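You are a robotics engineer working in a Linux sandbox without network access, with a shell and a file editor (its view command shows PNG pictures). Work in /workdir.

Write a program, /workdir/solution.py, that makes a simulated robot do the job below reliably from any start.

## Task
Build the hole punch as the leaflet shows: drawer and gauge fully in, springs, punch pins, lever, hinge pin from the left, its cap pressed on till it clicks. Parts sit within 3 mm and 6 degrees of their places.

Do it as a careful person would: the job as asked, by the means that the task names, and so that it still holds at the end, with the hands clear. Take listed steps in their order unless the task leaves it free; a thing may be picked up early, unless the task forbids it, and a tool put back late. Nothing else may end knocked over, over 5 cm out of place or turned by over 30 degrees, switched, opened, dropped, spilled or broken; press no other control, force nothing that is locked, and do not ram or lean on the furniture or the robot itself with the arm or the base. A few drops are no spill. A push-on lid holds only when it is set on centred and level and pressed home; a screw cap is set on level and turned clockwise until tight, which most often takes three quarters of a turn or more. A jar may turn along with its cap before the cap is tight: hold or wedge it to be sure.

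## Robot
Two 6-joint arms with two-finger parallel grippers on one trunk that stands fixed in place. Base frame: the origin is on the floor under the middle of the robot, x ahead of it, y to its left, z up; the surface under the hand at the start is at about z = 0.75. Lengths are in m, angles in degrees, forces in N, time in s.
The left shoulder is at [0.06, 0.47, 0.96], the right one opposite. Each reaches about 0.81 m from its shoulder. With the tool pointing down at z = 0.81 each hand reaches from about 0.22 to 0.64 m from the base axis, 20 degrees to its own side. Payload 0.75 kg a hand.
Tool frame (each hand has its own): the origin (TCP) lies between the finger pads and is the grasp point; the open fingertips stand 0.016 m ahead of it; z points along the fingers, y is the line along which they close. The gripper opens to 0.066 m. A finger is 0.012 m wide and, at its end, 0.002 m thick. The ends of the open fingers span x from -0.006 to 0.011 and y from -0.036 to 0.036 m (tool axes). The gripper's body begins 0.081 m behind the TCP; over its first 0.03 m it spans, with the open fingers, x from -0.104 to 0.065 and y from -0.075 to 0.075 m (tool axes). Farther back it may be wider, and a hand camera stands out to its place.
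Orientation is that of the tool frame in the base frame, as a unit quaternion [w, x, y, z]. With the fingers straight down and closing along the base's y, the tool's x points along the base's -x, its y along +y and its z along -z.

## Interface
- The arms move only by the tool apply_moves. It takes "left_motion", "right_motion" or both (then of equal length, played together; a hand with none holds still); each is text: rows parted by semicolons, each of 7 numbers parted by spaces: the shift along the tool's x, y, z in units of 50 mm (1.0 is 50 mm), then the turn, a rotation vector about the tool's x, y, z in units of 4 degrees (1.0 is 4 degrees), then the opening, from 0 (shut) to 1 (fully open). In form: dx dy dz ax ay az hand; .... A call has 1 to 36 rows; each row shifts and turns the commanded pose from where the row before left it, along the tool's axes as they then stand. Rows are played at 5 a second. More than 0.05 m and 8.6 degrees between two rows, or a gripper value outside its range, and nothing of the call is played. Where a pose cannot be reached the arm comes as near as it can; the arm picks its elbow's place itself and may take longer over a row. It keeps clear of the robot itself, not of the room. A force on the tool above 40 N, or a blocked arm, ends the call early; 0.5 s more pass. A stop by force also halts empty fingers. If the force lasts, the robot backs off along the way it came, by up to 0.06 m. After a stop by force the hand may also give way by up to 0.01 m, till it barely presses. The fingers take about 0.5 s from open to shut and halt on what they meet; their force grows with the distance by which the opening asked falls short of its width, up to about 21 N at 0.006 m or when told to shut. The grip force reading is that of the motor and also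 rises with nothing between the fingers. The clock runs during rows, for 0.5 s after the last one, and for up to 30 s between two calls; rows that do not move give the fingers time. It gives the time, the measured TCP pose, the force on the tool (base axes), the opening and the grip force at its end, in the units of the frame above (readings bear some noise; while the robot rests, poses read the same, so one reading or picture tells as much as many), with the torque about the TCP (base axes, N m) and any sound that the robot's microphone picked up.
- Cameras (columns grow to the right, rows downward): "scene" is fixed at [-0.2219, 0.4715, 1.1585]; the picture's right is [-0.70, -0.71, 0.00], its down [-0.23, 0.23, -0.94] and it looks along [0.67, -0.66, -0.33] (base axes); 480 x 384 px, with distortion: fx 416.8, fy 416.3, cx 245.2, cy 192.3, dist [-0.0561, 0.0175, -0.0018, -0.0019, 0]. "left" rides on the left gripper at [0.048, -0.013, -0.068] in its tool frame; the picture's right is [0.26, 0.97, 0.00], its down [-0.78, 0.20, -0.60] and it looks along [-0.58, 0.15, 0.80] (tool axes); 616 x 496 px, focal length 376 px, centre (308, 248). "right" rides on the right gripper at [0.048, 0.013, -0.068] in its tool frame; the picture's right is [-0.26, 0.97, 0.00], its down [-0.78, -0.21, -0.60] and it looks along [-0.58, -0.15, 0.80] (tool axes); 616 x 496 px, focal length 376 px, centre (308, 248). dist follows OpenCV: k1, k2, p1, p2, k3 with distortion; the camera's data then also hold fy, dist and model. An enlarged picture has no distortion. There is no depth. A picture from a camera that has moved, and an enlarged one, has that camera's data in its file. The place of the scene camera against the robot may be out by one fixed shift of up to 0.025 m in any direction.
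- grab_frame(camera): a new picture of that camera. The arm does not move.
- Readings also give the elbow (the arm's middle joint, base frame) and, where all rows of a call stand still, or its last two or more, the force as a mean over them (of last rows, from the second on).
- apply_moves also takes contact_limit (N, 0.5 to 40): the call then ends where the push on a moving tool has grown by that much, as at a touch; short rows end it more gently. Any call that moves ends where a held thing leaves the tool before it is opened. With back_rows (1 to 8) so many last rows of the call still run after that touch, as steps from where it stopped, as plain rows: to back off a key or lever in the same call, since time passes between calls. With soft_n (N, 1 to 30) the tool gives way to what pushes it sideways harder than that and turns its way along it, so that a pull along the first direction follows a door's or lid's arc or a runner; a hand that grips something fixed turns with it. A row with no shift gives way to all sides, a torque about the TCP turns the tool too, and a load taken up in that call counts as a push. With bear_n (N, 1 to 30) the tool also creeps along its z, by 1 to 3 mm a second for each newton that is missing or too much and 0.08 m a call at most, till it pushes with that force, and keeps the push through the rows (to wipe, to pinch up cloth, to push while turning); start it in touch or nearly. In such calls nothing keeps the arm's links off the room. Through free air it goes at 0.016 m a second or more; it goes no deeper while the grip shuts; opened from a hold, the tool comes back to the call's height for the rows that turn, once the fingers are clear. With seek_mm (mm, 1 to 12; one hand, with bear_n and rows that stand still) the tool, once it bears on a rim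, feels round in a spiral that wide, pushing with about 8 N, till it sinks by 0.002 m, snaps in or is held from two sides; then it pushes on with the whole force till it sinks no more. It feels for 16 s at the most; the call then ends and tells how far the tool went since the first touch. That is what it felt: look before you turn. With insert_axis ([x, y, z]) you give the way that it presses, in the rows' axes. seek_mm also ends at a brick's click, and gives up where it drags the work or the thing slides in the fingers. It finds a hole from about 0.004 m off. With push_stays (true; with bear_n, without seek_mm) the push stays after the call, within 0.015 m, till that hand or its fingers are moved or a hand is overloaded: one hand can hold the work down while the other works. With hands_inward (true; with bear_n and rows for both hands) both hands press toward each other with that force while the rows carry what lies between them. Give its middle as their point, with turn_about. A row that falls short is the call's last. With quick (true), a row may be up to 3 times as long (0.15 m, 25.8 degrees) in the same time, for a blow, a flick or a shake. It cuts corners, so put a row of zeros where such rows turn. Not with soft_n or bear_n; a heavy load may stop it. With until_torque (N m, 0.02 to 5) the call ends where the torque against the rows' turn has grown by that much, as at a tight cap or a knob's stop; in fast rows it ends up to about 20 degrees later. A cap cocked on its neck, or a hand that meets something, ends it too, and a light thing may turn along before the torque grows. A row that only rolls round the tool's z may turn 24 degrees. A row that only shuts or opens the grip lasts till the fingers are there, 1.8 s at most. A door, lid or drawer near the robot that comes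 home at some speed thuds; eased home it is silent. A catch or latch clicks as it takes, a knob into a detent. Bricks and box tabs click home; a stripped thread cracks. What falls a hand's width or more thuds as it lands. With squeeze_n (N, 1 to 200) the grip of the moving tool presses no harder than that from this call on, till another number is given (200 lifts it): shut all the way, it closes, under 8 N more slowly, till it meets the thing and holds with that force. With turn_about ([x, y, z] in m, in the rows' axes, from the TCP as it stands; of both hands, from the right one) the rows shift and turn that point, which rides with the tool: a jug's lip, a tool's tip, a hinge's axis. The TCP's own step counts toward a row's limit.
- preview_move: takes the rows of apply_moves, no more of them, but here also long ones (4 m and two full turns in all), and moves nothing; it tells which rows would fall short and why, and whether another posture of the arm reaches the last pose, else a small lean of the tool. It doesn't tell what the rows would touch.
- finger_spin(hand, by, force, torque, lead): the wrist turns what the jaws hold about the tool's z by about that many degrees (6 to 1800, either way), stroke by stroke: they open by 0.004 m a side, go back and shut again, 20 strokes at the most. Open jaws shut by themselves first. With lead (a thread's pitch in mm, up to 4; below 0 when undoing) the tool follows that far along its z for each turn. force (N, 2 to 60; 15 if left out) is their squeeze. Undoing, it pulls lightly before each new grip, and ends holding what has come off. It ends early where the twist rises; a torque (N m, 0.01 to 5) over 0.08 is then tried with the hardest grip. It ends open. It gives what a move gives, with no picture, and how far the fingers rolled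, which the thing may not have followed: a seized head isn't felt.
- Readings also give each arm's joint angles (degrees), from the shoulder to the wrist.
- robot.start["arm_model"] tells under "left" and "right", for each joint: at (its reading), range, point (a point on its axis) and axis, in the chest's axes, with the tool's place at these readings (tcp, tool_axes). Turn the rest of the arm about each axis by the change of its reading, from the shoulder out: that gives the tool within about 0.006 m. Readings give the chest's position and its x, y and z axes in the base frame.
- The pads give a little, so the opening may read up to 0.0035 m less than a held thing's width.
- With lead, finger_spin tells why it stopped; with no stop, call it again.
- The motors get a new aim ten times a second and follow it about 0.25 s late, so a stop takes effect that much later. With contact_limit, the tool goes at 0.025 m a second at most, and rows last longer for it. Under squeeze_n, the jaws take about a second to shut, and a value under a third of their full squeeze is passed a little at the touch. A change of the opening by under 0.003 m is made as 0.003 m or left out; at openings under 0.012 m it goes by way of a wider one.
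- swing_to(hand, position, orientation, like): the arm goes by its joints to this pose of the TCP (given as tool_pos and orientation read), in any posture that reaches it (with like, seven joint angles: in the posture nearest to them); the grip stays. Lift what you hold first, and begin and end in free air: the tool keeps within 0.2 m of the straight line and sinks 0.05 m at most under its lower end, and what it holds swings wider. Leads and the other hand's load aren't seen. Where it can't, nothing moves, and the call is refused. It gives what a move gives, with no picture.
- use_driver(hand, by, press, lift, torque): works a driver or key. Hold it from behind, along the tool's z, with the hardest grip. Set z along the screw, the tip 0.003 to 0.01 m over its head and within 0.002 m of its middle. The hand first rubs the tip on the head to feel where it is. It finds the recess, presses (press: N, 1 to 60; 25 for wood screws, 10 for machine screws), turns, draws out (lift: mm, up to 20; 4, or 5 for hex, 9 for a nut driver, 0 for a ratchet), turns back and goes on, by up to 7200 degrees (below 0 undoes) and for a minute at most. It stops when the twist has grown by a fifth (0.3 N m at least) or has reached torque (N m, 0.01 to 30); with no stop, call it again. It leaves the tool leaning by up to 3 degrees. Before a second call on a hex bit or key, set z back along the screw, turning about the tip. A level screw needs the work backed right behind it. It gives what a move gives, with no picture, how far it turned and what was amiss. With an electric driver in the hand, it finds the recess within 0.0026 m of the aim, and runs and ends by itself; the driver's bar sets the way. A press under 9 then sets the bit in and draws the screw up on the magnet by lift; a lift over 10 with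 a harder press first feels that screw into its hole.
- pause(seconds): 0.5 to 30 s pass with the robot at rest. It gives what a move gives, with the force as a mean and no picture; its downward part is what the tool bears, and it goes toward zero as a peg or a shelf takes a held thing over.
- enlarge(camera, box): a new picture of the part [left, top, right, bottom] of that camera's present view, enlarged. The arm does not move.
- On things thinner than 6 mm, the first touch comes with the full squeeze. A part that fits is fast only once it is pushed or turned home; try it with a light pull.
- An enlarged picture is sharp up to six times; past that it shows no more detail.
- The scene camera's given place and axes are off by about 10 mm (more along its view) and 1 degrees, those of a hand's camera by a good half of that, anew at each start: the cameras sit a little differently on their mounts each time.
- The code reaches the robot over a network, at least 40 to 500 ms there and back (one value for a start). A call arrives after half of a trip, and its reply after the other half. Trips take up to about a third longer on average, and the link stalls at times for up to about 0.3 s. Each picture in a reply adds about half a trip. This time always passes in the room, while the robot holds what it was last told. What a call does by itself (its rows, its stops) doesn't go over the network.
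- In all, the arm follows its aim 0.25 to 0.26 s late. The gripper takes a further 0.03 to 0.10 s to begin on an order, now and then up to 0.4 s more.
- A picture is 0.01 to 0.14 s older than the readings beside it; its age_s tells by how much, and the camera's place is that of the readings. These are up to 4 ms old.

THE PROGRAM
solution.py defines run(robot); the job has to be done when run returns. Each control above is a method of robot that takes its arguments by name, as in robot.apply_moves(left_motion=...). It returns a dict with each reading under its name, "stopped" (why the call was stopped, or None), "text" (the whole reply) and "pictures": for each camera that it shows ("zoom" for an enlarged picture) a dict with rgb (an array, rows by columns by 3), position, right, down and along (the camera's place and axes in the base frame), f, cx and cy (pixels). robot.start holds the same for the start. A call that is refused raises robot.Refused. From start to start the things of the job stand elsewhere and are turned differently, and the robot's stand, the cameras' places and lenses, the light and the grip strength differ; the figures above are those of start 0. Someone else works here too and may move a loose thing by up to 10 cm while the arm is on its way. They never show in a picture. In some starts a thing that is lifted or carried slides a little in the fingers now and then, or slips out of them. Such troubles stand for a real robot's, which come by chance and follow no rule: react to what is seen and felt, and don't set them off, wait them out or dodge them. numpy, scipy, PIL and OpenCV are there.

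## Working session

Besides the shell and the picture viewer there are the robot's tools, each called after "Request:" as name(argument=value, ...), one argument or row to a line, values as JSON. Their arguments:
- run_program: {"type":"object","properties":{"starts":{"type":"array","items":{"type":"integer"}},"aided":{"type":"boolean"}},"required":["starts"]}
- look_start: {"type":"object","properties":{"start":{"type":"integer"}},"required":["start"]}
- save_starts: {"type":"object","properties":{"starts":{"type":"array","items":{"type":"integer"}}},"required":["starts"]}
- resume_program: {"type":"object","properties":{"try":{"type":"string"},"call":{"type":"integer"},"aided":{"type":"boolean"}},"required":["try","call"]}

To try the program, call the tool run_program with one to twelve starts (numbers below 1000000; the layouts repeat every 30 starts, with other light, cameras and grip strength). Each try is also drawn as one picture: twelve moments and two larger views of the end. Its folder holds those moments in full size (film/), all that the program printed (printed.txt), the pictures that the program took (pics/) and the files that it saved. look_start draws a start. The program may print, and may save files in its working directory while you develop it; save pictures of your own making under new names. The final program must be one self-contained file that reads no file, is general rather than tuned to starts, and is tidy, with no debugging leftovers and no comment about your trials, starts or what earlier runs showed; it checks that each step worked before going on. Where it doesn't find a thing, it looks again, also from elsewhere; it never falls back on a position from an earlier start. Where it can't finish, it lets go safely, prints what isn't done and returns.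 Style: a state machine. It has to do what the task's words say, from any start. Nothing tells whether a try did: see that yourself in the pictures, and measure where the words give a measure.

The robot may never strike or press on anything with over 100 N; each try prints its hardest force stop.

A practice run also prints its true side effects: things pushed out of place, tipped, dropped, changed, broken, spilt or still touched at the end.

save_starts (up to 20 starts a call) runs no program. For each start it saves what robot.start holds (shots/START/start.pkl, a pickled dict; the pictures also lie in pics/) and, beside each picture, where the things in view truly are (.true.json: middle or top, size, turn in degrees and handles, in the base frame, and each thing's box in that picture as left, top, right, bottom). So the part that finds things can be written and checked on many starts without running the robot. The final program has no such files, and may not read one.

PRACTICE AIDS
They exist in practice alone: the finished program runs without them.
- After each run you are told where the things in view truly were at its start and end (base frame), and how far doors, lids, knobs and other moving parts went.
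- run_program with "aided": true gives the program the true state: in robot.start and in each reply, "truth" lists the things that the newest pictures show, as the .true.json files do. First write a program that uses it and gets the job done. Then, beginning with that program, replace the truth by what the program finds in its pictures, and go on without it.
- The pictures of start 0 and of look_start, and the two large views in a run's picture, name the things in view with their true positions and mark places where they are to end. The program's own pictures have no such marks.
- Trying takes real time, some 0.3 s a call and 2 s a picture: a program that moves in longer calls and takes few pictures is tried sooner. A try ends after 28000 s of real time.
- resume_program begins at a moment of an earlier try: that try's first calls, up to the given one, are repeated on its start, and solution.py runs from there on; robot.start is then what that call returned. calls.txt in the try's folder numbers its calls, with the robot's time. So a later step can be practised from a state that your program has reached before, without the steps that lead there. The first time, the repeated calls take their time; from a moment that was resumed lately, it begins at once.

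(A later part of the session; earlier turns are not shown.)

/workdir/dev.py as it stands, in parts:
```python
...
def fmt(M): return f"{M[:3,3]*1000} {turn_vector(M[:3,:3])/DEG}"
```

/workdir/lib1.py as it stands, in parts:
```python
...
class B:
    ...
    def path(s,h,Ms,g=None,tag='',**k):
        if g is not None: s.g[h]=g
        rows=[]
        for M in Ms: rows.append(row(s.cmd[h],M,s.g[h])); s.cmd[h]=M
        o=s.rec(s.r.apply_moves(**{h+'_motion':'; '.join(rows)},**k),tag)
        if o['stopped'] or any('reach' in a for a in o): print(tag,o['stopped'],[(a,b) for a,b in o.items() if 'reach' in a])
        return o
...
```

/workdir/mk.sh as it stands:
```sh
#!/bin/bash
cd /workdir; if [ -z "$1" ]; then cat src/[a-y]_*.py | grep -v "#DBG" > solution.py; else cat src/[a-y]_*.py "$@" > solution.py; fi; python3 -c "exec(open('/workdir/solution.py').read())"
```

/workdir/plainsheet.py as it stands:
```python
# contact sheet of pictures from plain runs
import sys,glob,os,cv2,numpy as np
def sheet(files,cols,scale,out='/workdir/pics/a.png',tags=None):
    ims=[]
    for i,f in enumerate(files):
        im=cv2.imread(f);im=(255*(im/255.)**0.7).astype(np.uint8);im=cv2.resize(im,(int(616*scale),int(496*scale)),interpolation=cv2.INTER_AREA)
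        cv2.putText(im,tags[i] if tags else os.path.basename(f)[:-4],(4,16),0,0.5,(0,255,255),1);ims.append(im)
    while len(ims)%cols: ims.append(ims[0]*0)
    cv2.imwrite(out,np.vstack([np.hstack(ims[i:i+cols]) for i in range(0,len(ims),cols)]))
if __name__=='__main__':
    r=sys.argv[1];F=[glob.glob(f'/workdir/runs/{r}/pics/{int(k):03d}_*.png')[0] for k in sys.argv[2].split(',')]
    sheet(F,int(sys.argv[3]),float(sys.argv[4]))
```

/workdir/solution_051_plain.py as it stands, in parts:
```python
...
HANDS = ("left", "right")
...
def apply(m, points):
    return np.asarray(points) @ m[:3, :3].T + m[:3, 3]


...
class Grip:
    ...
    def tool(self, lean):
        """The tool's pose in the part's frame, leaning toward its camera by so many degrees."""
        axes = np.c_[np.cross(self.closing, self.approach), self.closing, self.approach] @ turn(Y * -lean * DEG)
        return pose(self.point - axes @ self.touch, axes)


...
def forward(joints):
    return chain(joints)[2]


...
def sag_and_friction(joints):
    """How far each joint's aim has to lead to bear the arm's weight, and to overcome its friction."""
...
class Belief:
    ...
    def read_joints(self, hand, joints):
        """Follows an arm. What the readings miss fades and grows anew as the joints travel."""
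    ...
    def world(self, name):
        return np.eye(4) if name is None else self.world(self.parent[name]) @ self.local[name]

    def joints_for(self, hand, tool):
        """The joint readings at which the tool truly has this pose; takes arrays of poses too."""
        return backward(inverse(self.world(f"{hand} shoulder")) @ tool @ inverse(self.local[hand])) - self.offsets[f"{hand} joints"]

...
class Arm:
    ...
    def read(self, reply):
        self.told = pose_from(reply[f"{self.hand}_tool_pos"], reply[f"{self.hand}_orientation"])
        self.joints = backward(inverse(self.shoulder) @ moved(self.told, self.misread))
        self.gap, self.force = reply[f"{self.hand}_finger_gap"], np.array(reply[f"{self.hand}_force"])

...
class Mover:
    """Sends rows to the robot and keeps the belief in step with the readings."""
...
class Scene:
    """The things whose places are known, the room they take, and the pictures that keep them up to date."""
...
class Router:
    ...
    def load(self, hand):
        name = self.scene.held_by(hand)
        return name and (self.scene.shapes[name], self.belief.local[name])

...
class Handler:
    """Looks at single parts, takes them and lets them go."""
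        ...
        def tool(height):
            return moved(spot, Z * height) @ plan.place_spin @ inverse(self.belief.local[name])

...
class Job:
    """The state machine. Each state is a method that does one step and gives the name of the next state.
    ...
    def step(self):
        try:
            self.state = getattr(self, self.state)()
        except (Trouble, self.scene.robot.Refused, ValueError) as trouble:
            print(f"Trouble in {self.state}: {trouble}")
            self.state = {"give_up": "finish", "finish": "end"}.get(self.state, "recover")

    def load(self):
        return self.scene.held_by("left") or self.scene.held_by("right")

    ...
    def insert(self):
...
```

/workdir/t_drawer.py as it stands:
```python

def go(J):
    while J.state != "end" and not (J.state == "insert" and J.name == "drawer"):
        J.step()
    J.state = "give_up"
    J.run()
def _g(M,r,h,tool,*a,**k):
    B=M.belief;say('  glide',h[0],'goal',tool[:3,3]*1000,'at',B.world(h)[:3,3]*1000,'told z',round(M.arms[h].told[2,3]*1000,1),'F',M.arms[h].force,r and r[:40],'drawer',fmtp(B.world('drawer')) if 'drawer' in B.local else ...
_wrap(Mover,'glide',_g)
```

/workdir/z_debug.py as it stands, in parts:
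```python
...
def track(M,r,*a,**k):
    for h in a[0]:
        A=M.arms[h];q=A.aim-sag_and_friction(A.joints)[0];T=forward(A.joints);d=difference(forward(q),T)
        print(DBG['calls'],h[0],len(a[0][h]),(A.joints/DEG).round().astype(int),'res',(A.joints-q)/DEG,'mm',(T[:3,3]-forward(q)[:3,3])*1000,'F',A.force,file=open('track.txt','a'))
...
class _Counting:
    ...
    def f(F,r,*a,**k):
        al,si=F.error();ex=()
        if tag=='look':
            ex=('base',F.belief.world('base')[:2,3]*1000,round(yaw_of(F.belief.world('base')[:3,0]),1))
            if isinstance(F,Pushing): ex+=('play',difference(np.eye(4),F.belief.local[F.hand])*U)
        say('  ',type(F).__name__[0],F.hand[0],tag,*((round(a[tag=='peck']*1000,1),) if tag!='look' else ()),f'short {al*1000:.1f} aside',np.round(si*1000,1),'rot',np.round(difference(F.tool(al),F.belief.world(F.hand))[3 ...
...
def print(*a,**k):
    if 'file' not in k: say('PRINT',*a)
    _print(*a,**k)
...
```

```bash
cd /workdir; grep -v "^\[[0-9]*\] L" runs/052_start4026/out.txt | tail -22 | cut -c1-230; python3 - <<'EOF'
import pickle,glob
s=pickle.load(open(sorted(glob.glob('/workdir/shots/*/start.pkl'))[0],'rb'))
pts={h:{'point':[list(map(float,p)) for p in s['arm_model'][h]['point']]} for h in('left','right')}
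open('/workdir/t_fresh.py','w').write(f'''
_run=run
def run(robot):
    class R:
        def __getattr__(s,n): return getattr(robot,n)
    r=R();r.start=dict(robot.pause(seconds=0.5))
    r.start['pictures']={{h:robot.grab_frame(camera=h)['pictures'][h] for h in HANDS}}
    r.start['arm_model']=robot.start.get('arm_model',{pts!r})
    _run(r)
''')
EOF
./mk.sh z_debug.py t_drawer.py t_fresh.py; grep -n "robot.start\|start\[" src/*.py | cut -c1-170
```

```text
[22] find left pin [126.14 -76.79  34.15] [-0.24  0.41 -0.04] merit 0.7562613315732145 cpu 18
[30] fingers left True [-1.94 -1.91 -2.98  0.34  0.21  0.22]
[31] board left True
[41] find lever [ 99.06 274.84  18.26] [-0.08 -0.05  0.08] merit 1.4390894585336693 cpu 22
[41] find gauge [-81.95 306.95  -0.29] [  0.05   0.21 -90.  ] merit 2.277781203719472 cpu 30
[41] find right spring [104.96 174.45   0.28] [-0.03  0.05  0.07] merit 0.7818543230429984 cpu 31
[41] find left spring [144.64 138.89   0.42] [ 0.14  0.77 -0.5 ] merit 0.640488105558375 cpu 33
[42] ==== S02 choose None None cpu 33 t 119.3
[42] ==== S03 pick drawer ('right', 20) cpu 33 t 119.3
[46]   glide r goal [ -22.9  -384.36   27.7 ] at [ -22.12 -386.13   27.66] told z 787.2 F [-0.3 -1.  -0.2] None drawer [ -58.41 -319.36    2.37] [ 11.93   5.14 -59.73]
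[48]   glide r goal [ -23.28 -383.13   24.33] at [ -24.54 -384.78   24.46] told z 784.7 F [-4.6 -0.1 -0.5] None drawer [ -58.9  -318.3     2.09] [ 11.4    4.61 -59.6 ]
[49]   glide r goal [ -23.28 -383.13   10.33] at [ -21.88 -383.72   11.47] told z 771.7 F [-0.9  0.3 -1. ] None drawer [ -58.9  -318.3     2.09] [ 11.4    4.61 -59.6 ]
[50]   glide r goal [ -23.28 -383.13   10.33] at [ -23.92 -384.05   10.89] told z 771.2 F [-4.3 -0.8 -0.3] None drawer [ -58.9  -318.3     2.09] [ 11.4    4.61 -59.6 ]
[53]   glide r goal [ -22.22 -384.81   39.46] at [ -20.97 -384.52   39.64] told z 800.0 F [ 3.6  1.2 -1.3] None drawer [ -57.16 -317.76   30.13] [ 11.69   4.27 -59.75]
[54] picked drawer right 20 gap 29.7 slip [ 0.04  0.32  3.32  0.63 -1.39 -0.08]
[54] ==== S04 give_up drawer ('right', 20) cpu 34 t 148.1
[55]   glide r goal [ -21.22 -384.63   74.82] at [ -21.08 -384.97   73.98] told z 834.4 F [ 0.5  0.5 -1.4] None drawer [ -56.37 -320.7    68.03] [ 11.34   2.02 -59.79]
[59]   glide r goal [ -17.92 -260.89   16.68] at [ -17.7  -261.52   18.66] told z 781.9 F [-2.3  0.   7.1] None drawer [ -54.01 -199.22    4.05] [  0.32   0.33 -59.75]
[61]   glide r goal [ -17.18 -261.12   48.59] at [ -16.04 -260.49   48.93] told z 812.1 F [-0.1  0.9 -2.1] None drawer [ -54.01 -199.22    4.05] [  0.32   0.33 -59.75]
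[61] ==== S05 finish drawer ('right', 20) cpu 35 t 164.0
[62]   glide r goal [ -16.04 -260.49   83.93] at [ -15.29 -259.74   84.06] told z 847.2 F [ 6.2  4.5 -2.9] None drawer [ -54.02 -198.39    1.37] [  0.35   0.6  -60.  ]
[63] PRINT Not done: drawer, gauge, left spring, right spring, left pin, right pin, lever, hinge pin, cap
src/g_arm.py:21:        self.shoulder = pose(np.add(start["chest position"], start["arm_model"][hand]["point"][1]))
src/g_arm.py:25:        self.mount = pose(CAMERA_PLACES[hand], self.told[:3, :3].T @ camera_pose(start["pictures"][hand])[:3, :3])
src/g_arm.py:89:        self.arms = {hand: Arm(robot.start, hand) for hand in HANDS}
src/h_scene.py:21:        self.lenses = {hand: View(robot.start["pictures"][hand]) for hand in HANDS}
src/i_routes.py:35:        floor = max(start[2, 3], goal[2, 3])
src/i_routes.py:37:            level = max(floor, min(start[2, 3], goal[2, 3]) + rise)
```

Request:
resume_program(
  try="051_start4026",
  call=56,
)

```text
start 4026: the program ran to its end; ended at 381 s after 82 calls; force stops 0; side effects: none; picture: runs/053_start4026/film.png
truly, at the start (base frame, m): chip drawer middle [0.342, -0.466, 0.768], turned 121.0 degrees; paper gauge middle [0.293, 0.163, 0.773], turned -90.0 degrees; return spring middle [0.519, 0.039, 0.771], turned -169.0 degrees; punch pin middle [0.501, -0.177, 0.783], turned 103.0 degrees; return spring middle [0.48, 0.075, 0.771], turned -90.0 degrees; punch pin middle [0.47, -0.216, 0.783], turned 66.0 degrees; punch lever middle [0.429, 0.175, 0.779], turned -90.0 degrees; hinge pin middle [0.434, -0.366, 0.774], turned 0.0 degrees; pin cap middle [0.49, -0.378, 0.774], turned -157.0 degrees; punch base middle [0.375, -0.1, 0.806], turned -90.0 degrees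; punch parts board middle [0.395, -0.1, 0.765], turned -90.0 degrees; punch leaflet middle [0.663, -0.131, 0.883], turned -85.0 degrees; index card middle [0.66, 0.27, 0.751], turned -87.0 degrees
truly, at the end (base frame, m): chip drawer middle [0.343, -0.25, 0.771], turned -31.0 degrees; paper gauge middle [0.293, 0.163, 0.773], turned -90.0 degrees; return spring middle [0.519, 0.039, 0.771], turned -169.0 degrees; punch pin middle [0.501, -0.177, 0.783], turned 103.0 degrees; return spring middle [0.48, 0.075, 0.771], turned -90.0 degrees; punch pin middle [0.47, -0.216, 0.783], turned 66.0 degrees; punch lever middle [0.429, 0.175, 0.779], turned -90.0 degrees; hinge pin middle [0.434, -0.366, 0.774], turned 0.0 degrees; pin cap middle [0.49, -0.378, 0.774], turned -157.0 degrees; punch base middle [0.375, -0.1, 0.806], turned -90.0 degrees; punch parts board middle [0.395, -0.1, 0.765], turned -90.0 degrees
truly, parts that move: white-clipped folder cover turns from 0 (shut) to 182 (open) degrees: -0 at the start, -0 to -0 on the way, -0 at the end; manila folder cover turns from 0 (shut) to 182 (open) degrees: -0 at the start, -0 to -0 on the way, -0 at the end; navy folder cover turns from 0 (shut) to 182 (open) degrees: -0 at the start, -0 to -0 on the way, -0 at the end; stationery drawer slides from 0 (shut) to 270 (open) mm: 0 at the start, 0 to 0 on the way, 0 at the end
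Not done: drawer, gauge, left spring, right spring, left pin, right pin, lever, hinge pin, cap
```

```bash
cd /workdir; awk '/find drawer/||/==== S02/{p=1} p' runs/053_start4026/out.txt | grep -v "find \(left\|right\|lever\|gauge\|cap\|hinge\)" | cut -c1-220; grep -n "^TABLE\|^BOARD\|^DRAWER" -A7 src/c_models.py; grep -n "class Grip" -A25 src/c_models.py
```

```text
[21] find drawer [-113.51 -388.66  -10.13] [  6.1    0.36 -45.22] merit 0.649524145892858 cpu 115
[29] fingers left True [-2.02 -1.95 -2.86  0.37  0.13  0.11]
[30] board left True
[32] L6 left z1.0 board:0.82/341(0.9,0.4d) base:0.62/129(0.3,0.0d)
[34] L7 left z1.0 board:0.70/490(1.1,0.6d) base:0.69/147(0.1,0.0d)
[36] L8 left z1.0 board:0.66/490(0.7,0.2d) base:0.68/254(0.2,0.1d)
[38] L9 left z1.0 board:0.72/490(0.9,0.4d) base:0.71/334(0.1,0.1d)
[40] L10 left z1.0 board:0.64/450(1.3,0.1d)
[41] ==== S02 choose None None cpu 133 t 292.0
[41] ==== S03 relay drawer None cpu 133 t 292.0
[41] stopover drawer ('[  11.61 -174.02    1.37] [ -0.86   0.23 150.  ]', 'right', 0)
[43] L11 right z1.0 board:0.69/46(3.1,0.5d) drawer:0.82/298(2.2,1.3d)
[44] L12 right z1.0 board:0.65/37(0.1,0.0d) drawer:0.83/299(0.1,0.0d)
[45]   glide r goal [ -77.61 -428.06   25.16] at [ -75.98 -429.     24.75] told z 786.1 F [ 2.8 -1.1 -1.5] None drawer [-114.61 -388.12  -11.06] [  5.8   -1.03 -45.2 ]
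[46] L13 right z1.0 drawer:0.78/315(0.4,0.1d)
[47]   glide r goal [ -77.66 -428.04   21.18] at [ -77.43 -428.05   21.2 ] told z 782.8 F [ 1.2  1.6 -1. ] None drawer [-114.73 -388.12  -10.94] [  5.81  -0.89 -45.17]
[48]   glide r goal [ -77.66 -428.04    7.18] at [ -78.62 -428.33    7.16] told z 768.7 F [-0.5  0.  -0.8] None drawer [-114.73 -388.12  -10.94] [  5.81  -0.89 -45.17]
[51]   glide r goal [ -78.71 -428.5    35.25] at [ -79.65 -429.12   35.02] told z 796.8 F [ 0.  -0.5  0.2] None drawer [-116.31 -389.39   16.7 ] [  5.37  -0.74 -45.47]
[52] L14 right z1.0 board:0.58/13!(0.0,0.0d) drawer:0.73/380(0.6,1.0d)
[52] picked drawer right 0 gap 30.0 slip [ 0.68 -0.07  0.41 -1.03  0.1   0.07]
[55] L15 right z1.0 board:0.81/129(0.7,0.1d) base:0.81/156(0.3,0.1d) drawer:0.86/372(0.1,0.9d)
[56] L16 right z1.0 board:0.80/132(0.1,0.0d) base:0.82/155(0.1,0.1d) drawer:0.87/381(0.0,0.6d)
[57]   glide r goal [ -34.49 -146.73   20.98] at [ -36.21 -145.79   21.47] told z 783.0 F [-2.4 -0.8 -0.5] None drawer [   9.9  -173.08    2.89] [ -0.91   0.21 150.  ]
[59]   glide r goal [ -35.13 -145.58   51.5 ] at [ -36.41 -145.35   52.22] told z 813.8 F [ 0.1  0.6 -0.4] None drawer [   9.9  -173.08    2.89] [ -0.91   0.21 150.  ]
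[59] ==== S04 choose drawer ('right', 0) cpu 138 t 339.1
[59] ==== S05 pick drawer ('right', 20) cpu 138 t 339.1
[61] L17 right z1.0 board:0.88/207(0.5,0.1d) base:0.72/143(0.4,0.1d) drawer:0.94/192(2.4,0.6d)
[62] L18 right z1.0 board:0.87/216(0.1,0.0d) base:0.79/146(0.1,0.0d) drawer:0.94/196(0.2,0.1d)
[63]   glide r goal [ -52.47 -136.58   38.17] at [ -52.15 -137.14   37.77] told z 800.0 F [-1.3 -1.8 -0.4] None drawer [  10.12 -172.08    1.15] [ -1.06   0.77 150.53]
[64] L19 right z1.0 board:0.83/192(0.2,0.2d) base:0.71/102(0.3,0.0d) drawer:0.92/244(0.1,0.3d)
[65]   glide r goal [ -52.37 -136.71   34.24] at [ -51.59 -136.55   34.87] told z 797.0 F [ 0.4 -0.5 -1.1] None drawer [  10.12 -172.29    1.05] [ -0.83   0.87 150.47]
[66]   glide r goal [ -52.37 -136.71   20.24] at [ -52.94 -136.42   19.22] told z 781.4 F [-0.4 -0.6 -1.9] None drawer [  10.12 -172.29    1.05] [ -0.83   0.87 150.47]
[69]   glide r goal [ -52.76 -136.5    47.42] at [ -51.64 -135.43   47.04] told z 809.1 F [ 4.2  3.3 -1.5] None drawer [  11.52 -170.8    28.84] [ -0.99   0.99 150.88]
[70] L20 right z1.0 board:0.80/144(0.2,0.0d) base:0.73/138(0.3,0.1d) drawer:0.86/279(0.2,0.5d)
[70] picked drawer right 20 gap 29.7 slip [-0.59  0.36  0.38  0.04 -0.41 -0.34]
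[70] ==== S06 give_up drawer ('right', 20) cpu 139 t 357.3
[71]   glide r goal [ -51.81 -135.48   81.97] at [ -52.87 -136.57   81.92] told z 843.9 F [ 3.5  0.4 -1.6] None drawer [  10.15 -172.64   63.55] [ -0.67   1.17 150.33]
[73] L21 right z1.0 board:0.80/142(0.2,0.0d) base:0.69/130(0.3,0.1d) drawer:0.86/273(0.1,0.1d)
[74] L22 right z1.0 board:0.79/139(0.1,0.0d) base:0.75/132(0.1,0.0d) drawer:0.87/281(0.1,0.0d)
[75]   glide r goal [ -51.51 -137.7    20.72] at [ -51.11 -137.58   20.41] told z 782.4 F [ 5.2  3.9 -3.7] None drawer [  11.88 -174.17    2.16] [ -0.93   0.41 149.8 ]
[77]   glide r goal [ -51.51 -137.78   50.71] at [ -51.1  -137.88   50.92] told z 812.8 F [ 0.7  0.2 -1.3] None drawer [  11.88 -174.17    2.16] [ -0.93   0.41 149.8 ]
[77] ==== S07 finish drawer ('right', 20) cpu 140 t 372.0
[78]   glide r goal [ -51.1  -137.88   85.92] at [ -51.5  -137.95   86.62] told z 848.4 F [ 3.1  0.7 -1.2] None drawer [  11.61 -174.02    1.37] [ -0.86   0.23 150.  ]
[79] PRINT Not done: drawer, gauge, left spring, right spring, left pin, right pin, lever, hinge pin, cap
99:BOARD, BASE, LEAFLET = make_board(), make_base(), make_leaflet()
100:TABLE = Shape().box((-400, 600), (-800, 800), (-40, -12)).finish(100)
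101-PLATFORM = Shape().box((-300, 185), (-600, 600), (700, 840)).finish(100)
102-
103-
104-class Grip:
105-    """A way to hold a part: the point between the fingertips, the closing line and the way of the fingers.
106-
107-    With no width it is a way to push the part with the edge of the shut fingertips.
--
174:DRAWER = Kind(make_drawer(), (48, 0, 4), [-Z, Z, Y, -Y],
175-              [Grip((72, 0, 7.5), Y, -Z, 30.7, USUAL_LEANS)] + both_ways((50, 0, 7.5), Y, -Z, 30.7, ANY_LEAN, for_fitting=False)
176-              + both_ways((-8, 0, 10), X, -Z, 20.1, ANY_LEAN, for_fitting=False, cost=40) + side_grips(50, 13, 10.6),
177-              end_for_end=at(118, 0, 0, 180), rolls=rolls_on(17.95, 55))
178-GAUGE = Kind(make_gauge(), (25, 0, 7), [-Z, Y, -Y],
179-             [Grip((64, 0, 6), Y, -Z, 11.3, USUAL_LEANS)] + both_ways((28, 0, 6), Y, -Z, 11.3, ANY_LEAN, for_fitting=False)
180-             + side_grips(34, 0, 7.3) + both_ways((-6, 0, 17), X, -Z, 12, (0, 15, 60, -60, 50, -50), for_fitting=False, cost=40),
181-             end_for_end=at(94, 0, 0, 180), rolls=rolls_on(9.2, 28))
104:class Grip:
105-    """A way to hold a part: the point between the fingertips, the closing line and the way of the fingers.
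106-
107-    With no width it is a way to push the part with the edge of the shut fingertips.
108-    """
109-    PINCH, NAIL = np.array([4, 0, 12]) * MM, np.array([-0.9, 0, 16]) * MM
110-
111-    def __init__(self, point, closing, approach, width, leans, cost=0.0, for_fitting=True):
112-        self.point, self.closing, self.approach = np.array(point) * MM, unit(closing), unit(approach)
113-        self.width, self.leans, self.cost, self.for_fitting = width * MM, leans, cost, for_fitting
114-        self.touch = self.PINCH if width else self.NAIL
115-
116-    def tool(self, lean):
117-        """The tool's pose in the part's frame, leaning toward its camera by so many degrees."""
118-        axes = np.c_[np.cross(self.closing, self.approach), self.closing, self.approach] @ turn(Y * -lean * DEG)
119-        return pose(self.point - axes @ self.touch, axes)
120-
121-
122-class Kind:
123-    """A sort of part: its shape, the ways it can lie and the ways it can be held.
124-
125-    Round ones have an axis. end_for_end turns round one whose two ends look much the same, reversal one whose ends are the same.
126-    From each of the rolls it tips back upright by itself.
127-    """
128-
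129-    def __init__(self, shape, weight_centre, undersides, grips, axis=None, end_for_end=None, reversal=None, rolls=()):
```

Request:
save_starts(
  starts=[4026],
)

```text
shots/4026: start.pkl, pics/000_scene.true.json, pics/000_right.true.json, pics/000_left.true.json
```

```bash
cd /workdir; cat dev.py | head -30; cat runs/051_start4026/pics/077_zoom.json; echo; cat runs/051_start4026/pics/076_right.json; cat src/f_belief.py
```

```text
import pickle,glob,sys,time,json,os
for _f in sorted(glob.glob('/workdir/src/[a-y]_*.py')): exec(compile(open(_f).read(),_f,'exec'))
np.set_printoptions(precision=3,suppress=True,linewidth=170)
def load(run): return pickle.load(open(f'/workdir/runs/{run}/log.pkl','rb'))
def campose(p): return pose(p['position'],Rotation.from_matrix(np.c_[p['right'],p['down'],p['along']]).as_matrix())
def overlay(view,items,scale=1,gain=None):
    im=view.rgb.astype(np.float32)
    if gain: im=255*(im/255)**gain
    im=cv2.resize(im.astype(np.uint8),None,fx=scale,fy=scale,interpolation=cv2.INTER_CUBIC)
    cols=[(255,0,255),(0,255,0),(0,200,255),(255,128,0),(255,0,0),(0,0,255)]
    for k,(sh,pl) in enumerate(items):
        e=Edges(view,sh,pl,step=4.0/scale,most=3000)
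        for p in e.pixels:
            x,y=np.round((p+0.5)*scale-0.5).astype(int); im[y,x]=cols[k%6]
            if scale<2: im[y,x+1]=cols[k%6]
    return im
def sheet(ims,cols=3,out='/workdir/pics/a.png',tags=None,scale=1):
    ims=[np.ascontiguousarray(cv2.resize(i,None,fx=scale,fy=scale,interpolation=cv2.INTER_AREA) if scale!=1 else i.copy()) for i in ims]
    for i,t in zip(ims,tags or []): cv2.putText(i,str(t),(4,14),0,0.5,(0,0,0),3); cv2.putText(i,str(t),(4,14),0,0.5,(255,255,0),1)
    while len(ims)%cols: ims.append(ims[0]*0)
    cv2.imwrite(out,np.vstack([np.hstack(ims[i:i+cols]) for i in range(0,len(ims),cols)])[:,:,::-1])
def fmt(M): return f"{M[:3,3]*1000} {turn_vector(M[:3,:3])/DEG}"
{"position": [0.2991, -0.4602, 0.8718], "right": [0.5509, -0.8341, -0.0286], "down": [-0.6001, -0.4197, 0.6809], "along": [-0.58, -0.3579, -0.7318], "f": 433.7, "cx": 260.7, "cy": 286.1, "age_s": 0.048}
{"position": [0.2991, -0.4602, 0.8718], "right": [0.5509, -0.8341, -0.0286], "down": [-0.6001, -0.4197, 0.681], "along": [-0.58, -0.3579, -0.7318], "f": 376.0, "cx": 308.0, "cy": 248.0, "age_s": 0.027}# ---------------------------------------------------------------- what is known about all poses

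class Belief:
    """A Kalman filter over a tree of poses. The root is the parts board, its origin under the punch."""

    def __init__(self):
        self.local, self.parent, self.slot = {}, {}, {}
        self.offsets, self.readings = {}, {}
        self.covariance = np.zeros((0, 0))

    def put(self, name, parent, local, covariance):
        """Enters a pose, or starts it afresh."""
        if name not in self.slot:
            self.slot[name] = slice(len(self.covariance), len(self.covariance) + 6)
            self.covariance = np.pad(self.covariance, (0, 6))
        self.local[name], self.parent[name] = local, parent
        slot = self.slot[name]
        self.covariance[slot], self.covariance[:, slot] = 0, 0
        self.covariance[slot, slot] = covariance

    def put_arm(self, hand, shoulder, joints, mount):
        self.put(f"{hand} shoulder", "stand", shoulder, spread(4, 0.7))
        self.put(f"{hand} joints", f"{hand} shoulder", forward(joints), np.diag((np.array([2, 2, 2, 4, 4, 4]) * DEG) ** 2))
        self.put(hand, f"{hand} joints", np.eye(4), PLAY)
        self.put(f"{hand} camera", hand, mount, spread([4, 4, 8], 0.7))
        self.offsets[f"{hand} joints"], self.readings[f"{hand} joints"] = np.zeros(6), joints

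    def read_joints(self, hand, joints):
        """Follows an arm. What the readings miss fades and grows anew as the joints travel."""
        name, slot = f"{hand} joints", self.slot[hand]
        kept = np.exp(-np.linalg.norm(joints - self.readings[name]) / PLAY_SPAN)
        self.readings[name], self.local[name] = joints, forward(joints + self.offsets[name])
        self.local[hand] = between(np.eye(4), self.local[hand], kept)
        self.covariance[slot] *= kept
        self.covariance[:, slot] *= kept
        self.loosen(hand, PLAY * (1 - kept ** 2))

    def loosen(self, name, covariance):
        self.covariance[self.slot[name], self.slot[name]] += covariance

    def world(self, name):
        return np.eye(4) if name is None else self.world(self.parent[name]) @ self.local[name]

    def joints_for(self, hand, tool):
        """The joint readings at which the tool truly has this pose; takes arrays of poses too."""
        return backward(inverse(self.world(f"{hand} shoulder")) @ tool @ inverse(self.local[hand])) - self.offsets[f"{hand} joints"]

    def tool_at(self, hand, joints):
        return self.world(f"{hand} shoulder") @ forward(joints + self.offsets[f"{hand} joints"]) @ self.local[hand]

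    def _sway(self, name, seen_from):
        """How a pose moves, along its own axes and against another one, with each unknown."""
        sway, back = np.zeros((6, len(self.covariance))), inverse(self.world(name))
        for link, sign in ((name, 1), (seen_from, -1)):
            while link is not None:
                twists = joint_twists(self.readings[link] + self.offsets[link]) if link in self.offsets else np.eye(6)
                sway[:, self.slot[link]] += sign * lever_of(back @ self.world(link)) @ twists
                link = self.parent[link]
        return sway

    def doubt(self, name, seen_from=None):
        sway = self._sway(name, seen_from)
        return sway @ self.covariance @ sway.T

    def correct(self, name, seen_from, place, covariance, prior):
        """Takes in a pose and its covariance that were found, against another pose, from that prior."""
        sway, weight = self._sway(name, seen_from), np.linalg.inv(prior)
        gain = self.covariance @ sway.T @ weight
        relative = inverse(self.world(seen_from)) @ place
        slack = (np.eye(6) - sway @ gain) @ difference(self.world(name), place)
        for share in (0, 1, 1):
            step = gain @ (difference(self.world(name), self.world(seen_from) @ relative) - share * slack)
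            for link, slot in self.slot.items():
                if link in self.offsets:
                    self.offsets[link] = self.offsets[link] + step[slot]
                    self.local[link] = forward(self.readings[link] + self.offsets[link])
                else:
                    self.local[link] = stepped(self.local[link], step[slot])
        self.covariance -= gain @ (prior - covariance) @ gain.T
        self.covariance = (self.covariance + self.covariance.T) / 2

    def assume(self, name, seen_from, place, covariance):
        """Takes in what follows from a touch: the pose is there, within that covariance."""
        prior = self.doubt(name, seen_from) + spread(0.01, 0.01)
        trust = prior @ np.linalg.inv(prior + covariance)
        now = self.world(name)
        self.correct(name, seen_from, stepped(now, trust @ difference(now, place)), prior - trust @ prior, prior)

    def attach(self, name, parent):
        """From now on the pose rides with another one."""
        change, slot = np.eye(len(self.covariance)), self.slot[name]
        change[slot] = self._sway(name, parent)
        self.local[name], self.parent[name] = inverse(self.world(parent)) @ self.world(name), parent
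        self.covariance = change @ self.covariance @ change.T


PLAY, PLAY_SPAN = spread(0.9, 0.25), 30 * DEG
```

```bash
cd /workdir; cat > replay.py <<'EOF'
# offline: feed the saved pictures of a plain try through the program, with ideal moves
exec(open('/workdir/dev.py').read())
np.set_printoptions(precision=1)
RUN=sys.argv[1];STOPS=[int(a) for a in sys.argv[2].split(',')];LAST=int(sys.argv[3])
files=sorted(f for f in glob.glob(f'/workdir/runs/{RUN}/pics/*.png') if not os.path.basename(f).startswith('000'))
calls=[l.split()[-1] for l in open(f'/workdir/runs/{RUN}/calls.txt')]
class Done(BaseException): pass
class Fake:
    class Refused(Exception): pass
    start=pickle.load(open(f"/workdir/shots/{RUN.split('start')[1]}/start.pkl",'rb'));n=0
    def pic(s,kind,key):
        while calls[s.n] not in('grab_frame','enlarge'): s.n+=1
        s.n+=1;f=files.pop(0)
        if s.n>LAST: raise Done
        if key not in f: print('DIVERGED at',f,kind,key);raise Done
        d=json.load(open(f[:-4]+'.json'));d['rgb']=cv2.imread(f)[:,:,::-1].copy();s.last=os.path.basename(f)
        return dict(text='',pictures={key:d})
    def grab_frame(s,camera): return s.pic('grab',camera)
    def enlarge(s,camera,box): return s.pic('zoom','zoom')
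R=Fake()
def send(M,motions):
    for h,(aims,op) in motions.items():
        A=M.arms[h];A.aim,A.opening=aims[-1],op[-1];A.joints=A.aim-sag_and_friction(A.aim)[0];A.gap=op[-1];M.belief.read_joints(h,A.joints)
Mover._send=send;Mover.anchor=lambda M,h:None
_settle=Mover.settle
def settle(M,h,tool,*a,**k):
    B=M.belief;print('   settle goal',tool[:3,3]*1000,'tips',apply(tool,[[0,0,.016]])[0]*1000,'lean',np.round(tool[:3,2],2),'robot frame z',(M.arms[h].shoulder@forward(B.joints_for(h,tool)))[:3,3]*1000)
    if STOPS and R.n>=STOPS[0]: STOPS.pop(0);return 'force'
    return _settle(M,h,tool,*a,**k)
Mover.settle=settle
_look=Scene.look
def look(S,h,*a,**k):
    v=_look(S,h,*a,**k);print(R.n,R.last,' '.join(f"{n or 'board'}:{f.support:.2f}/{f.count}{'' if f.taken else '!'}" for n,f in v.fits.items() if f.count),fmt(S.belief.world('drawer')) if 'drawer' in S.shapes else '','stand',S.belief.world('stand')[:3,3]*1000,flush=True);return v
Scene.look=look
_pick=Handler.pick
def pick(H,n,p): print('  pick',n,p.hand,p.grip.point*1000,p.lean,fmt(H.belief.world(n)));return _pick(H,n,p)
Handler.pick=pick
J=Job(R)
try:
    while J.state!='end': print('==',J.state,J.name);J.step()
except Done: pass
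EOF
time python3 replay.py 051_start4026 61,75 92 2>&1 | cut -c1-200 | tail -50
```

```text
18 024_right.png board:0.81/489  stand [-379.   100.  -761.8]
20 027_right.png board:0.88/406 base:0.85/200  stand [-378.    99.9 -761.8]
22 029_right.png board:0.83/277 base:0.71/21  stand [-377.7  100.4 -761.8]
33 043_left.png board:0.82/341 base:0.61/135 [ -57.5 -322.3    3.3] [  8.6   4.9 -59.5] stand [-379.8  101.  -761.5]
35 046_left.png board:0.71/490 base:0.69/156 [ -57.5 -322.3    3.3] [  8.6   4.9 -59.5] stand [-379.4  100.5 -761.5]
37 048_left.png board:0.61/490 base:0.71/193 [ -57.5 -322.3    3.3] [  8.6   4.9 -59.5] stand [-379.1  101.5 -761. ]
39 051_left.png board:0.73/490 base:0.72/337 [ -57.5 -322.3    3.3] [  8.6   4.9 -59.5] stand [-379.6  102.1 -761. ]
41 053_left.png board:0.64/449 [ -57.5 -322.3    3.3] [  8.6   4.9 -59.5] stand [-379.5  101.3 -761.3]
== choose None
== pick drawer
  pick drawer right [72.   0.   7.5] 20 [ -57.5 -322.3    3.3] [  8.6   4.9 -59.5]
44 057_right.png board:1.00/60 drawer:0.06/194! [ -57.5 -322.3    3.3] [  8.6   4.9 -59.5] stand [-379.3  101.4 -761.2]
45 058_zoom.png board:0.99/58 drawer:0.05/200! [ -57.5 -322.3    3.3] [  8.6   4.9 -59.5] stand [-379.3  101.4 -761.1]
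Trouble in pick: the drawer is not where it was
== recover drawer
49 064_left.png board:0.94/364 base:0.77/397  stand [-379.3  101.8 -761.1]
== choose drawer
== locate drawer
52 068_right.png board:0.84/384  stand [-379.2  101.6 -760.9]
54 070_right.png board:0.91/252  stand [-379.4  101.6 -760.9]
56 073_right.png board:0.84/246  stand [-379.3  101.6 -760.8]
== choose drawer
== relay drawer
  pick drawer right [-8.  0. 10.] 15 [-113.7 -389.3  -14.8] [ 11.3  -2.5 -45.3]
58 076_right.png board:0.93/50 drawer:0.79/374 [-114.9 -391.9  -13. ] [  0.2  -0.8 -45. ] stand [-379.4  101.8 -761.1]
59 077_zoom.png board:0.93/53 drawer:0.77/402 [-115.  -391.7  -12.9] [  0.   -0.6 -45. ] stand [-379.4  101.9 -761.1]
61 079_zoom.png board:0.99/57 drawer:0.69/336 [-114.9 -391.5  -12.5] [  0.1  -0.6 -45. ] stand [-379.4  102.  -761.2]
   settle goal [-121.3 -386.3   10.1] tips [-124.1 -389.3   -5.4] lean [-0.2 -0.2 -1. ] robot frame z [ 254.3 -490.3  774.3]
Trouble in relay: the robot stopped: force
== recover drawer
69 089_left.png board:0.94/364 base:0.75/399 [-114.9 -391.5  -12.5] [  0.1  -0.6 -45. ] stand [-379.4  102.1 -761.1]
== choose drawer
== pick drawer
  pick drawer right [72.   0.   7.5] 28 [-114.9 -391.5  -12.5] [  0.1  -0.6 -45. ]
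72 092_right.png drawer:0.76/222 [-114.5 -390.9  -12.2] [  0.2  -0.5 -44.9] stand [-379.6  102.2 -761.2]
73 093_zoom.png drawer:0.76/225 [-114.4 -390.9  -12.2] [  0.3  -0.4 -45. ] stand [-379.6  102.3 -761.2]
75 096_zoom.png drawer:0.75/266 [-114.2 -390.7  -12. ] [  0.2  -0.2 -45.1] stand [-379.7  102.3 -761.3]
   settle goal [ -64.9 -440.3    8.1] tips [ -59.6 -445.5   -6.1] lean [ 0.3 -0.3 -0.9] robot frame z [ 319.7 -545.2  773.9]
Trouble in pick: the robot stopped: force
== recover drawer
85 107_left.png board:0.94/369 base:0.75/380 [-114.2 -390.7  -12. ] [  0.2  -0.2 -45.1] stand [-379.7  102.4 -761.3]
== choose drawer
== pick drawer
  pick drawer right [72.   0.   7.5] 28 [-114.2 -390.7  -12. ] [  0.2  -0.2 -45.1]
88 111_right.png drawer:0.77/219 [-114.1 -390.5  -11.9] [  0.3  -0.1 -45.1] stand [-379.7  102.4 -761.3]
89 112_zoom.png drawer:0.78/222 [-114.  -390.5  -11.8] [  0.4  -0.  -45.1] stand [-379.7  102.5 -761.3]
91 114_zoom.png drawer:0.74/267 [-113.8 -390.5  -11.8] [  0.3   0.2 -45.2] stand [-379.7  102.5 -761.3]
   settle goal [ -64.5 -440.1    7.9] tips [ -59.2 -445.4   -6.3] lean [ 0.3 -0.3 -0.9] robot frame z [ 319.9 -545.2  773.7]
Trouble in pick: the fingers did not get the drawer
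== recover drawer
real	1m46.876s
user	2m1.081s
sys	0m0.930s
```

```bash
cd /workdir; cat > solution.py <<'EOF'
def run(robot):
    print(robot.start["text"][:1500])
    robot.grab_frame(camera="right")["pictures"]["right"]["rgb"]
    robot.grab_frame(camera="scene")["pictures"]["scene"]["rgb"]
    robot.enlarge(camera="scene", box=[380, 160, 480, 260])["pictures"]["zoom"]["rgb"]
    for k in range(4):
        r = robot.apply_moves(right_motion="0 0 -0.06 0 0 0 0.71;0 0 0 0 0 0 0.71;0 0 0 0 0 0 0.71")
        print(r["right_tool_pos"], r["right_force"], r["right_joint angles"], r["stopped"])
EOF
```

```text
(no output)
```

Request:
resume_program(
  try="051_start4026",
  call=79,
)

```text
start 4026: the program ran to its end; ended at 253 s after 7 calls; force stops 1, the hardest at 40 N; side effects: none; picture: runs/055_start4026/film.png
truly, at the start (base frame, m): chip drawer middle [0.342, -0.466, 0.768], turned 121.0 degrees; paper gauge middle [0.293, 0.163, 0.773], turned -90.0 degrees; return spring middle [0.519, 0.039, 0.771], turned -169.0 degrees; punch pin middle [0.501, -0.177, 0.783], turned 103.0 degrees; return spring middle [0.48, 0.075, 0.771], turned -90.0 degrees; punch pin middle [0.47, -0.216, 0.783], turned 66.0 degrees; punch lever middle [0.429, 0.175, 0.779], turned -90.0 degrees; hinge pin middle [0.434, -0.366, 0.774], turned 0.0 degrees; pin cap middle [0.49, -0.378, 0.774], turned -157.0 degrees; punch base middle [0.375, -0.1, 0.806], turned -90.0 degrees; punch parts board middle [0.395, -0.1, 0.765], turned -90.0 degrees; punch leaflet middle [0.663, -0.131, 0.883], turned -85.0 degrees; index card middle [0.66, 0.27, 0.751], turned -87.0 degrees
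truly, at the end (base frame, m): chip drawer middle [0.296, -0.527, 0.759], turned 135.0 degrees; paper gauge middle [0.293, 0.163, 0.773], turned -90.0 degrees; return spring middle [0.519, 0.039, 0.771], turned -169.0 degrees; punch pin middle [0.501, -0.177, 0.783], turned 103.0 degrees; return spring middle [0.48, 0.075, 0.771], turned -90.0 degrees; punch pin middle [0.47, -0.216, 0.783], turned 66.0 degrees; punch lever middle [0.429, 0.175, 0.779], turned -90.0 degrees; hinge pin middle [0.434, -0.366, 0.774], turned 0.0 degrees; pin cap middle [0.49, -0.378, 0.774], turned -157.0 degrees; manila folder cover middle [0.726, -0.62, 0.759], turned to -0.0 degrees (shut 0.0, open 182.0); manila folder middle [0.729, -0.608, 0.757], turned -97.0 degrees; navy folder cover middle [0.727, -0.648, 0.754], turned to -0.0 degrees (shut 0.0, open 182.0); navy folder middle [0.732, -0.635, 0.752], turned -97.0 degrees; white-clipped folder cover middle [0.739, -0.608, 0.766], turned to -0.0 degrees (shut 0.0, open 182.0); white-clipped folder middle [0.745, -0.595, 0.763], turned -98.0 degrees; punch base middle [0.375, -0.1, 0.806], turned -90.0 degrees
truly, parts that move: manila folder cover turns from 0 (shut) to 182 (open) degrees: -0 at the start, -0 to -0 on the way, -0 at the end; navy folder cover turns from 0 (shut) to 182 (open) degrees: -0 at the start, -0 to -0 on the way, -0 at the end; white-clipped folder cover turns from 0 (shut) to 182 (open) degrees: -0 at the start, -0 to -0 on the way, -0 at the end
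time_s: 246.7
left_tool_pos: [0.3186, 0.4076, 1.0206]
left_orientation: [-0.001, 0.133, 0.99, 0.05]
left_force: [1.4, -0.1, 0.2]
left_torque: [0.03, -0.05, -0.04]
left_finger_gap: 0.0657
left_finger_force: 0.0
left_joint angles: [17.8, -16.4, 0.0, 115.0, -5.6, 82.5, 3.2]
left_elbow: [0.034, 0.478, 1.2652]
right_tool_pos: [0.3106, -0.5436, 0.7665]
right_orientation: [0.07, 0.354, 0.932, -0.045]
right_force: [-7.5, 5.3, 25.6]
right_torque: [-0.23, 0.97, -0.23]
right_finger_gap: 0.0475
right_finger_force: 1.3
right_joint angles: [-11.6, 12.1, 0.0, 145.5, -22.8, 16.5, 51.5]
right_elbow: [0.1789, -0.494, 1.241]
right joints allow a turn about the tool's z of: [120.0, -230.0]
chest position: [-0.0003, 0.0004, 0.9599]
chest axes: [[1.0, 0.0, 0.0005], [0.0, 1.0, -0.0006], [-0.0005, 0.0006, 1.0]]
stops so far: 1, the hardest at 40 N
[0.3106, -0.5435, 0.7667] [-5.5, 2.4, 12.7] [-11.6, 12.0, 0.0, 145.6, -22.7, 16.4, 51.6] None
[0.3103, -0.5432, 0.7669] [-0.6, -1.4, -2.3] [-11.7, 11.9, 0.0, 145.6, -21.8, 16.5, 50.5] None
[0.3109, -0.543, 0.7696] [2.6, -1.5, -6.1] [-11.7, 11.3, 0.0, 145.6, -21.0, 16.7, 50.0] None
[0.311, -0.5431, 0.7728] [2.8, -1.1, -6.2] [-11.7, 10.5, 0.0, 145.6, -20.1, 17.5, 49.3] None
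```

```bash
cd /workdir; cat src/e_kinematics.py; python3 - <<'EOF'
import pickle
s=pickle.load(open('/workdir/shots/4026/start.pkl','rb'));print(s['arm_model']['right']['range'])
EOF
python3 - <<'EOF'
import glob,re,numpy as np
Q=[];F=[];T=[]
for f in glob.glob('/workdir/runs/0[45]*/track.txt'):
    for l in open(f):
        m=re.findall(r'\[([^\]]*)\]',l)
        if len(m)==4: Q.append([float(x) for x in m[0].split()]);F.append([float(x) for x in m[3].split()]);T.append((f,l))
Q=np.array(Q);F=np.array(F);print(len(Q),Q.min(0),Q.max(0))
for lo in range(120,160,4):
    s=(Q[:,2]>=lo)&(Q[:,2]<lo+4)
    if s.any(): n=np.linalg.norm(F[s],axis=1);print(lo,s.sum(),np.percentile(n,[50,95,100]).round(1))
EOF
ls runs/055_start4026/pics; python3 - <<'EOF'
import sys;sys.path.insert(0,'/workdir')
import glob
from plainsheet import sheet
sheet([f for f in sorted(glob.glob('/workdir/runs/055_start4026/pics/*.png'))][-3:],3,0.9)
EOF
```

```text
# ---------------------------------------------------------------- kinematics of one arm

UPPER_ARM, FOREARM, WRIST_TO_TCP = 0.30585, 0.3, 0.1997
ELBOW_KINK = 11.27 * DEG
JOINT_LOW = np.array([-170, -100, 24, -170, 10, -171]) * DEG
JOINT_HIGH = np.array([170, 67, 174, 170, 121, 171]) * DEG


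def turns(axis, angles):
    """Rotation matrices about a coordinate axis for an array of angles."""
    k = skew(axis)
    return np.eye(3) + np.sin(angles)[..., None, None] * k + (1 - np.cos(angles))[..., None, None] * (k @ k)


def chain(joints):
    """Elbow, wrist and tool pose, from the shoulder, for any array of joint angles."""
    q = np.moveaxis(np.asarray(joints), -1, 0)
    swivel = turns(Z, q[0])
    elbow = (swivel @ turns(Y, q[1] + ELBOW_KINK))[..., 2] * UPPER_ARM
    forearm = swivel @ turns(Y, q[1] + q[2])
    wrist = elbow + forearm[..., 2] * FOREARM
    tool = np.zeros(q.shape[1:] + (4, 4))
    tool[..., :3, :3] = forearm @ turns(Z, q[3]) @ turns(Y, q[4]) @ turns(Z, q[5])
    tool[..., :3, 3] = wrist + tool[..., :3, 2] * WRIST_TO_TCP
    tool[..., 3, 3] = 1
    return elbow, wrist, tool


def forward(joints):
    return chain(joints)[2]


def backward(tool):
    """Joint angles, elbow up, for any array of tool poses from the shoulder."""
    wrist = tool[..., :3, 3] - tool[..., :3, 2] * WRIST_TO_TCP
    swivel = np.arctan2(wrist[..., 1], wrist[..., 0])
    span = np.linalg.norm(wrist, axis=-1)
    bend = np.arccos(np.clip((span ** 2 - UPPER_ARM ** 2 - FOREARM ** 2) / (2 * UPPER_ARM * FOREARM), -1, 1))
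    upper = np.arccos(wrist[..., 2] / span) - np.arctan2(FOREARM * np.sin(bend), UPPER_ARM + FOREARM * np.cos(bend))
    hand = np.swapaxes(turns(Z, swivel) @ turns(Y, upper + bend), -1, -2) @ tool[..., :3, :3]
    return np.stack([swivel, upper - ELBOW_KINK, bend + ELBOW_KINK, np.arctan2(hand[..., 1, 2], hand[..., 0, 2]),
                     np.arccos(np.clip(hand[..., 2, 2], -1, 1)), np.arctan2(hand[..., 2, 1], -hand[..., 2, 0])], -1)


def joint_twists(joints):
    """How each joint moves the tool, as columns of steps along the tool's axes."""
    nudged = forward(joints + np.vstack([np.zeros(6), np.eye(6) * 1e-6]))
    return np.array([difference(nudged[0], tool) for tool in nudged[1:]]).T / 1e-6


def joint_margin(joints):
    """Degrees left to the nearest joint limit."""
    return np.minimum(joints - JOINT_LOW, JOINT_HIGH - joints).min(-1) / DEG


def sag_and_friction(joints):
    """How far each joint's aim has to lead to bear the arm's weight, and to overcome its friction."""
    elbow, wrist, tool = chain(joints)
    upper, fore, hand = ((p[..., 0] * np.cos(joints[..., 0]) + p[..., 1] * np.sin(joints[..., 0]))
                         for p in (elbow, wrist, tool[..., :3, 3]))
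    on_shoulder = 7.75 * upper + 8.25 * fore + 4.5 * hand
    on_elbow = on_shoulder - 20.5 * upper
    sag, friction = np.zeros(joints.shape), np.zeros(joints.shape) + [0.29, 0.15, 0.38, 0.15, 0.15, 0.27]
    sag[..., 1], sag[..., 2], sag[..., 4] = -0.13 - 0.133 * on_shoulder, -0.146 * on_elbow, -0.06
    friction[..., 1] += 0.079 * on_shoulder
    return sag * DEG, friction * DEG


[[-175.0, 175.0], [-104.0, 70.0], [0.0, 0.0], [2.0, 178.0], [-175.0, 175.0], [-105.0, 126.0], [-175.0, 175.0]]
19337 [ -96.  -56.   23. -131.   15. -172.] [ 96.  68. 154. 116. 113. 167.]
120 694 [ 3.1 14.7 21.7]
124 473 [ 2.9 13.7 20.5]
128 356 [ 2.8  8.3 19.5]
132 219 [2.5 5.6 9.7]
136 105 [2.4 4.7 6.8]
140 126 [ 2.7  4.9 26.1]
144 86 [2.5 4.6 6.4]
148 77 [2.4 4.4 6.7]
152 5 [2.1 5.2 5.5]
104_right.json
104_right.png
105_scene.json
105_scene.png
106_zoom.json
106_zoom.png
```

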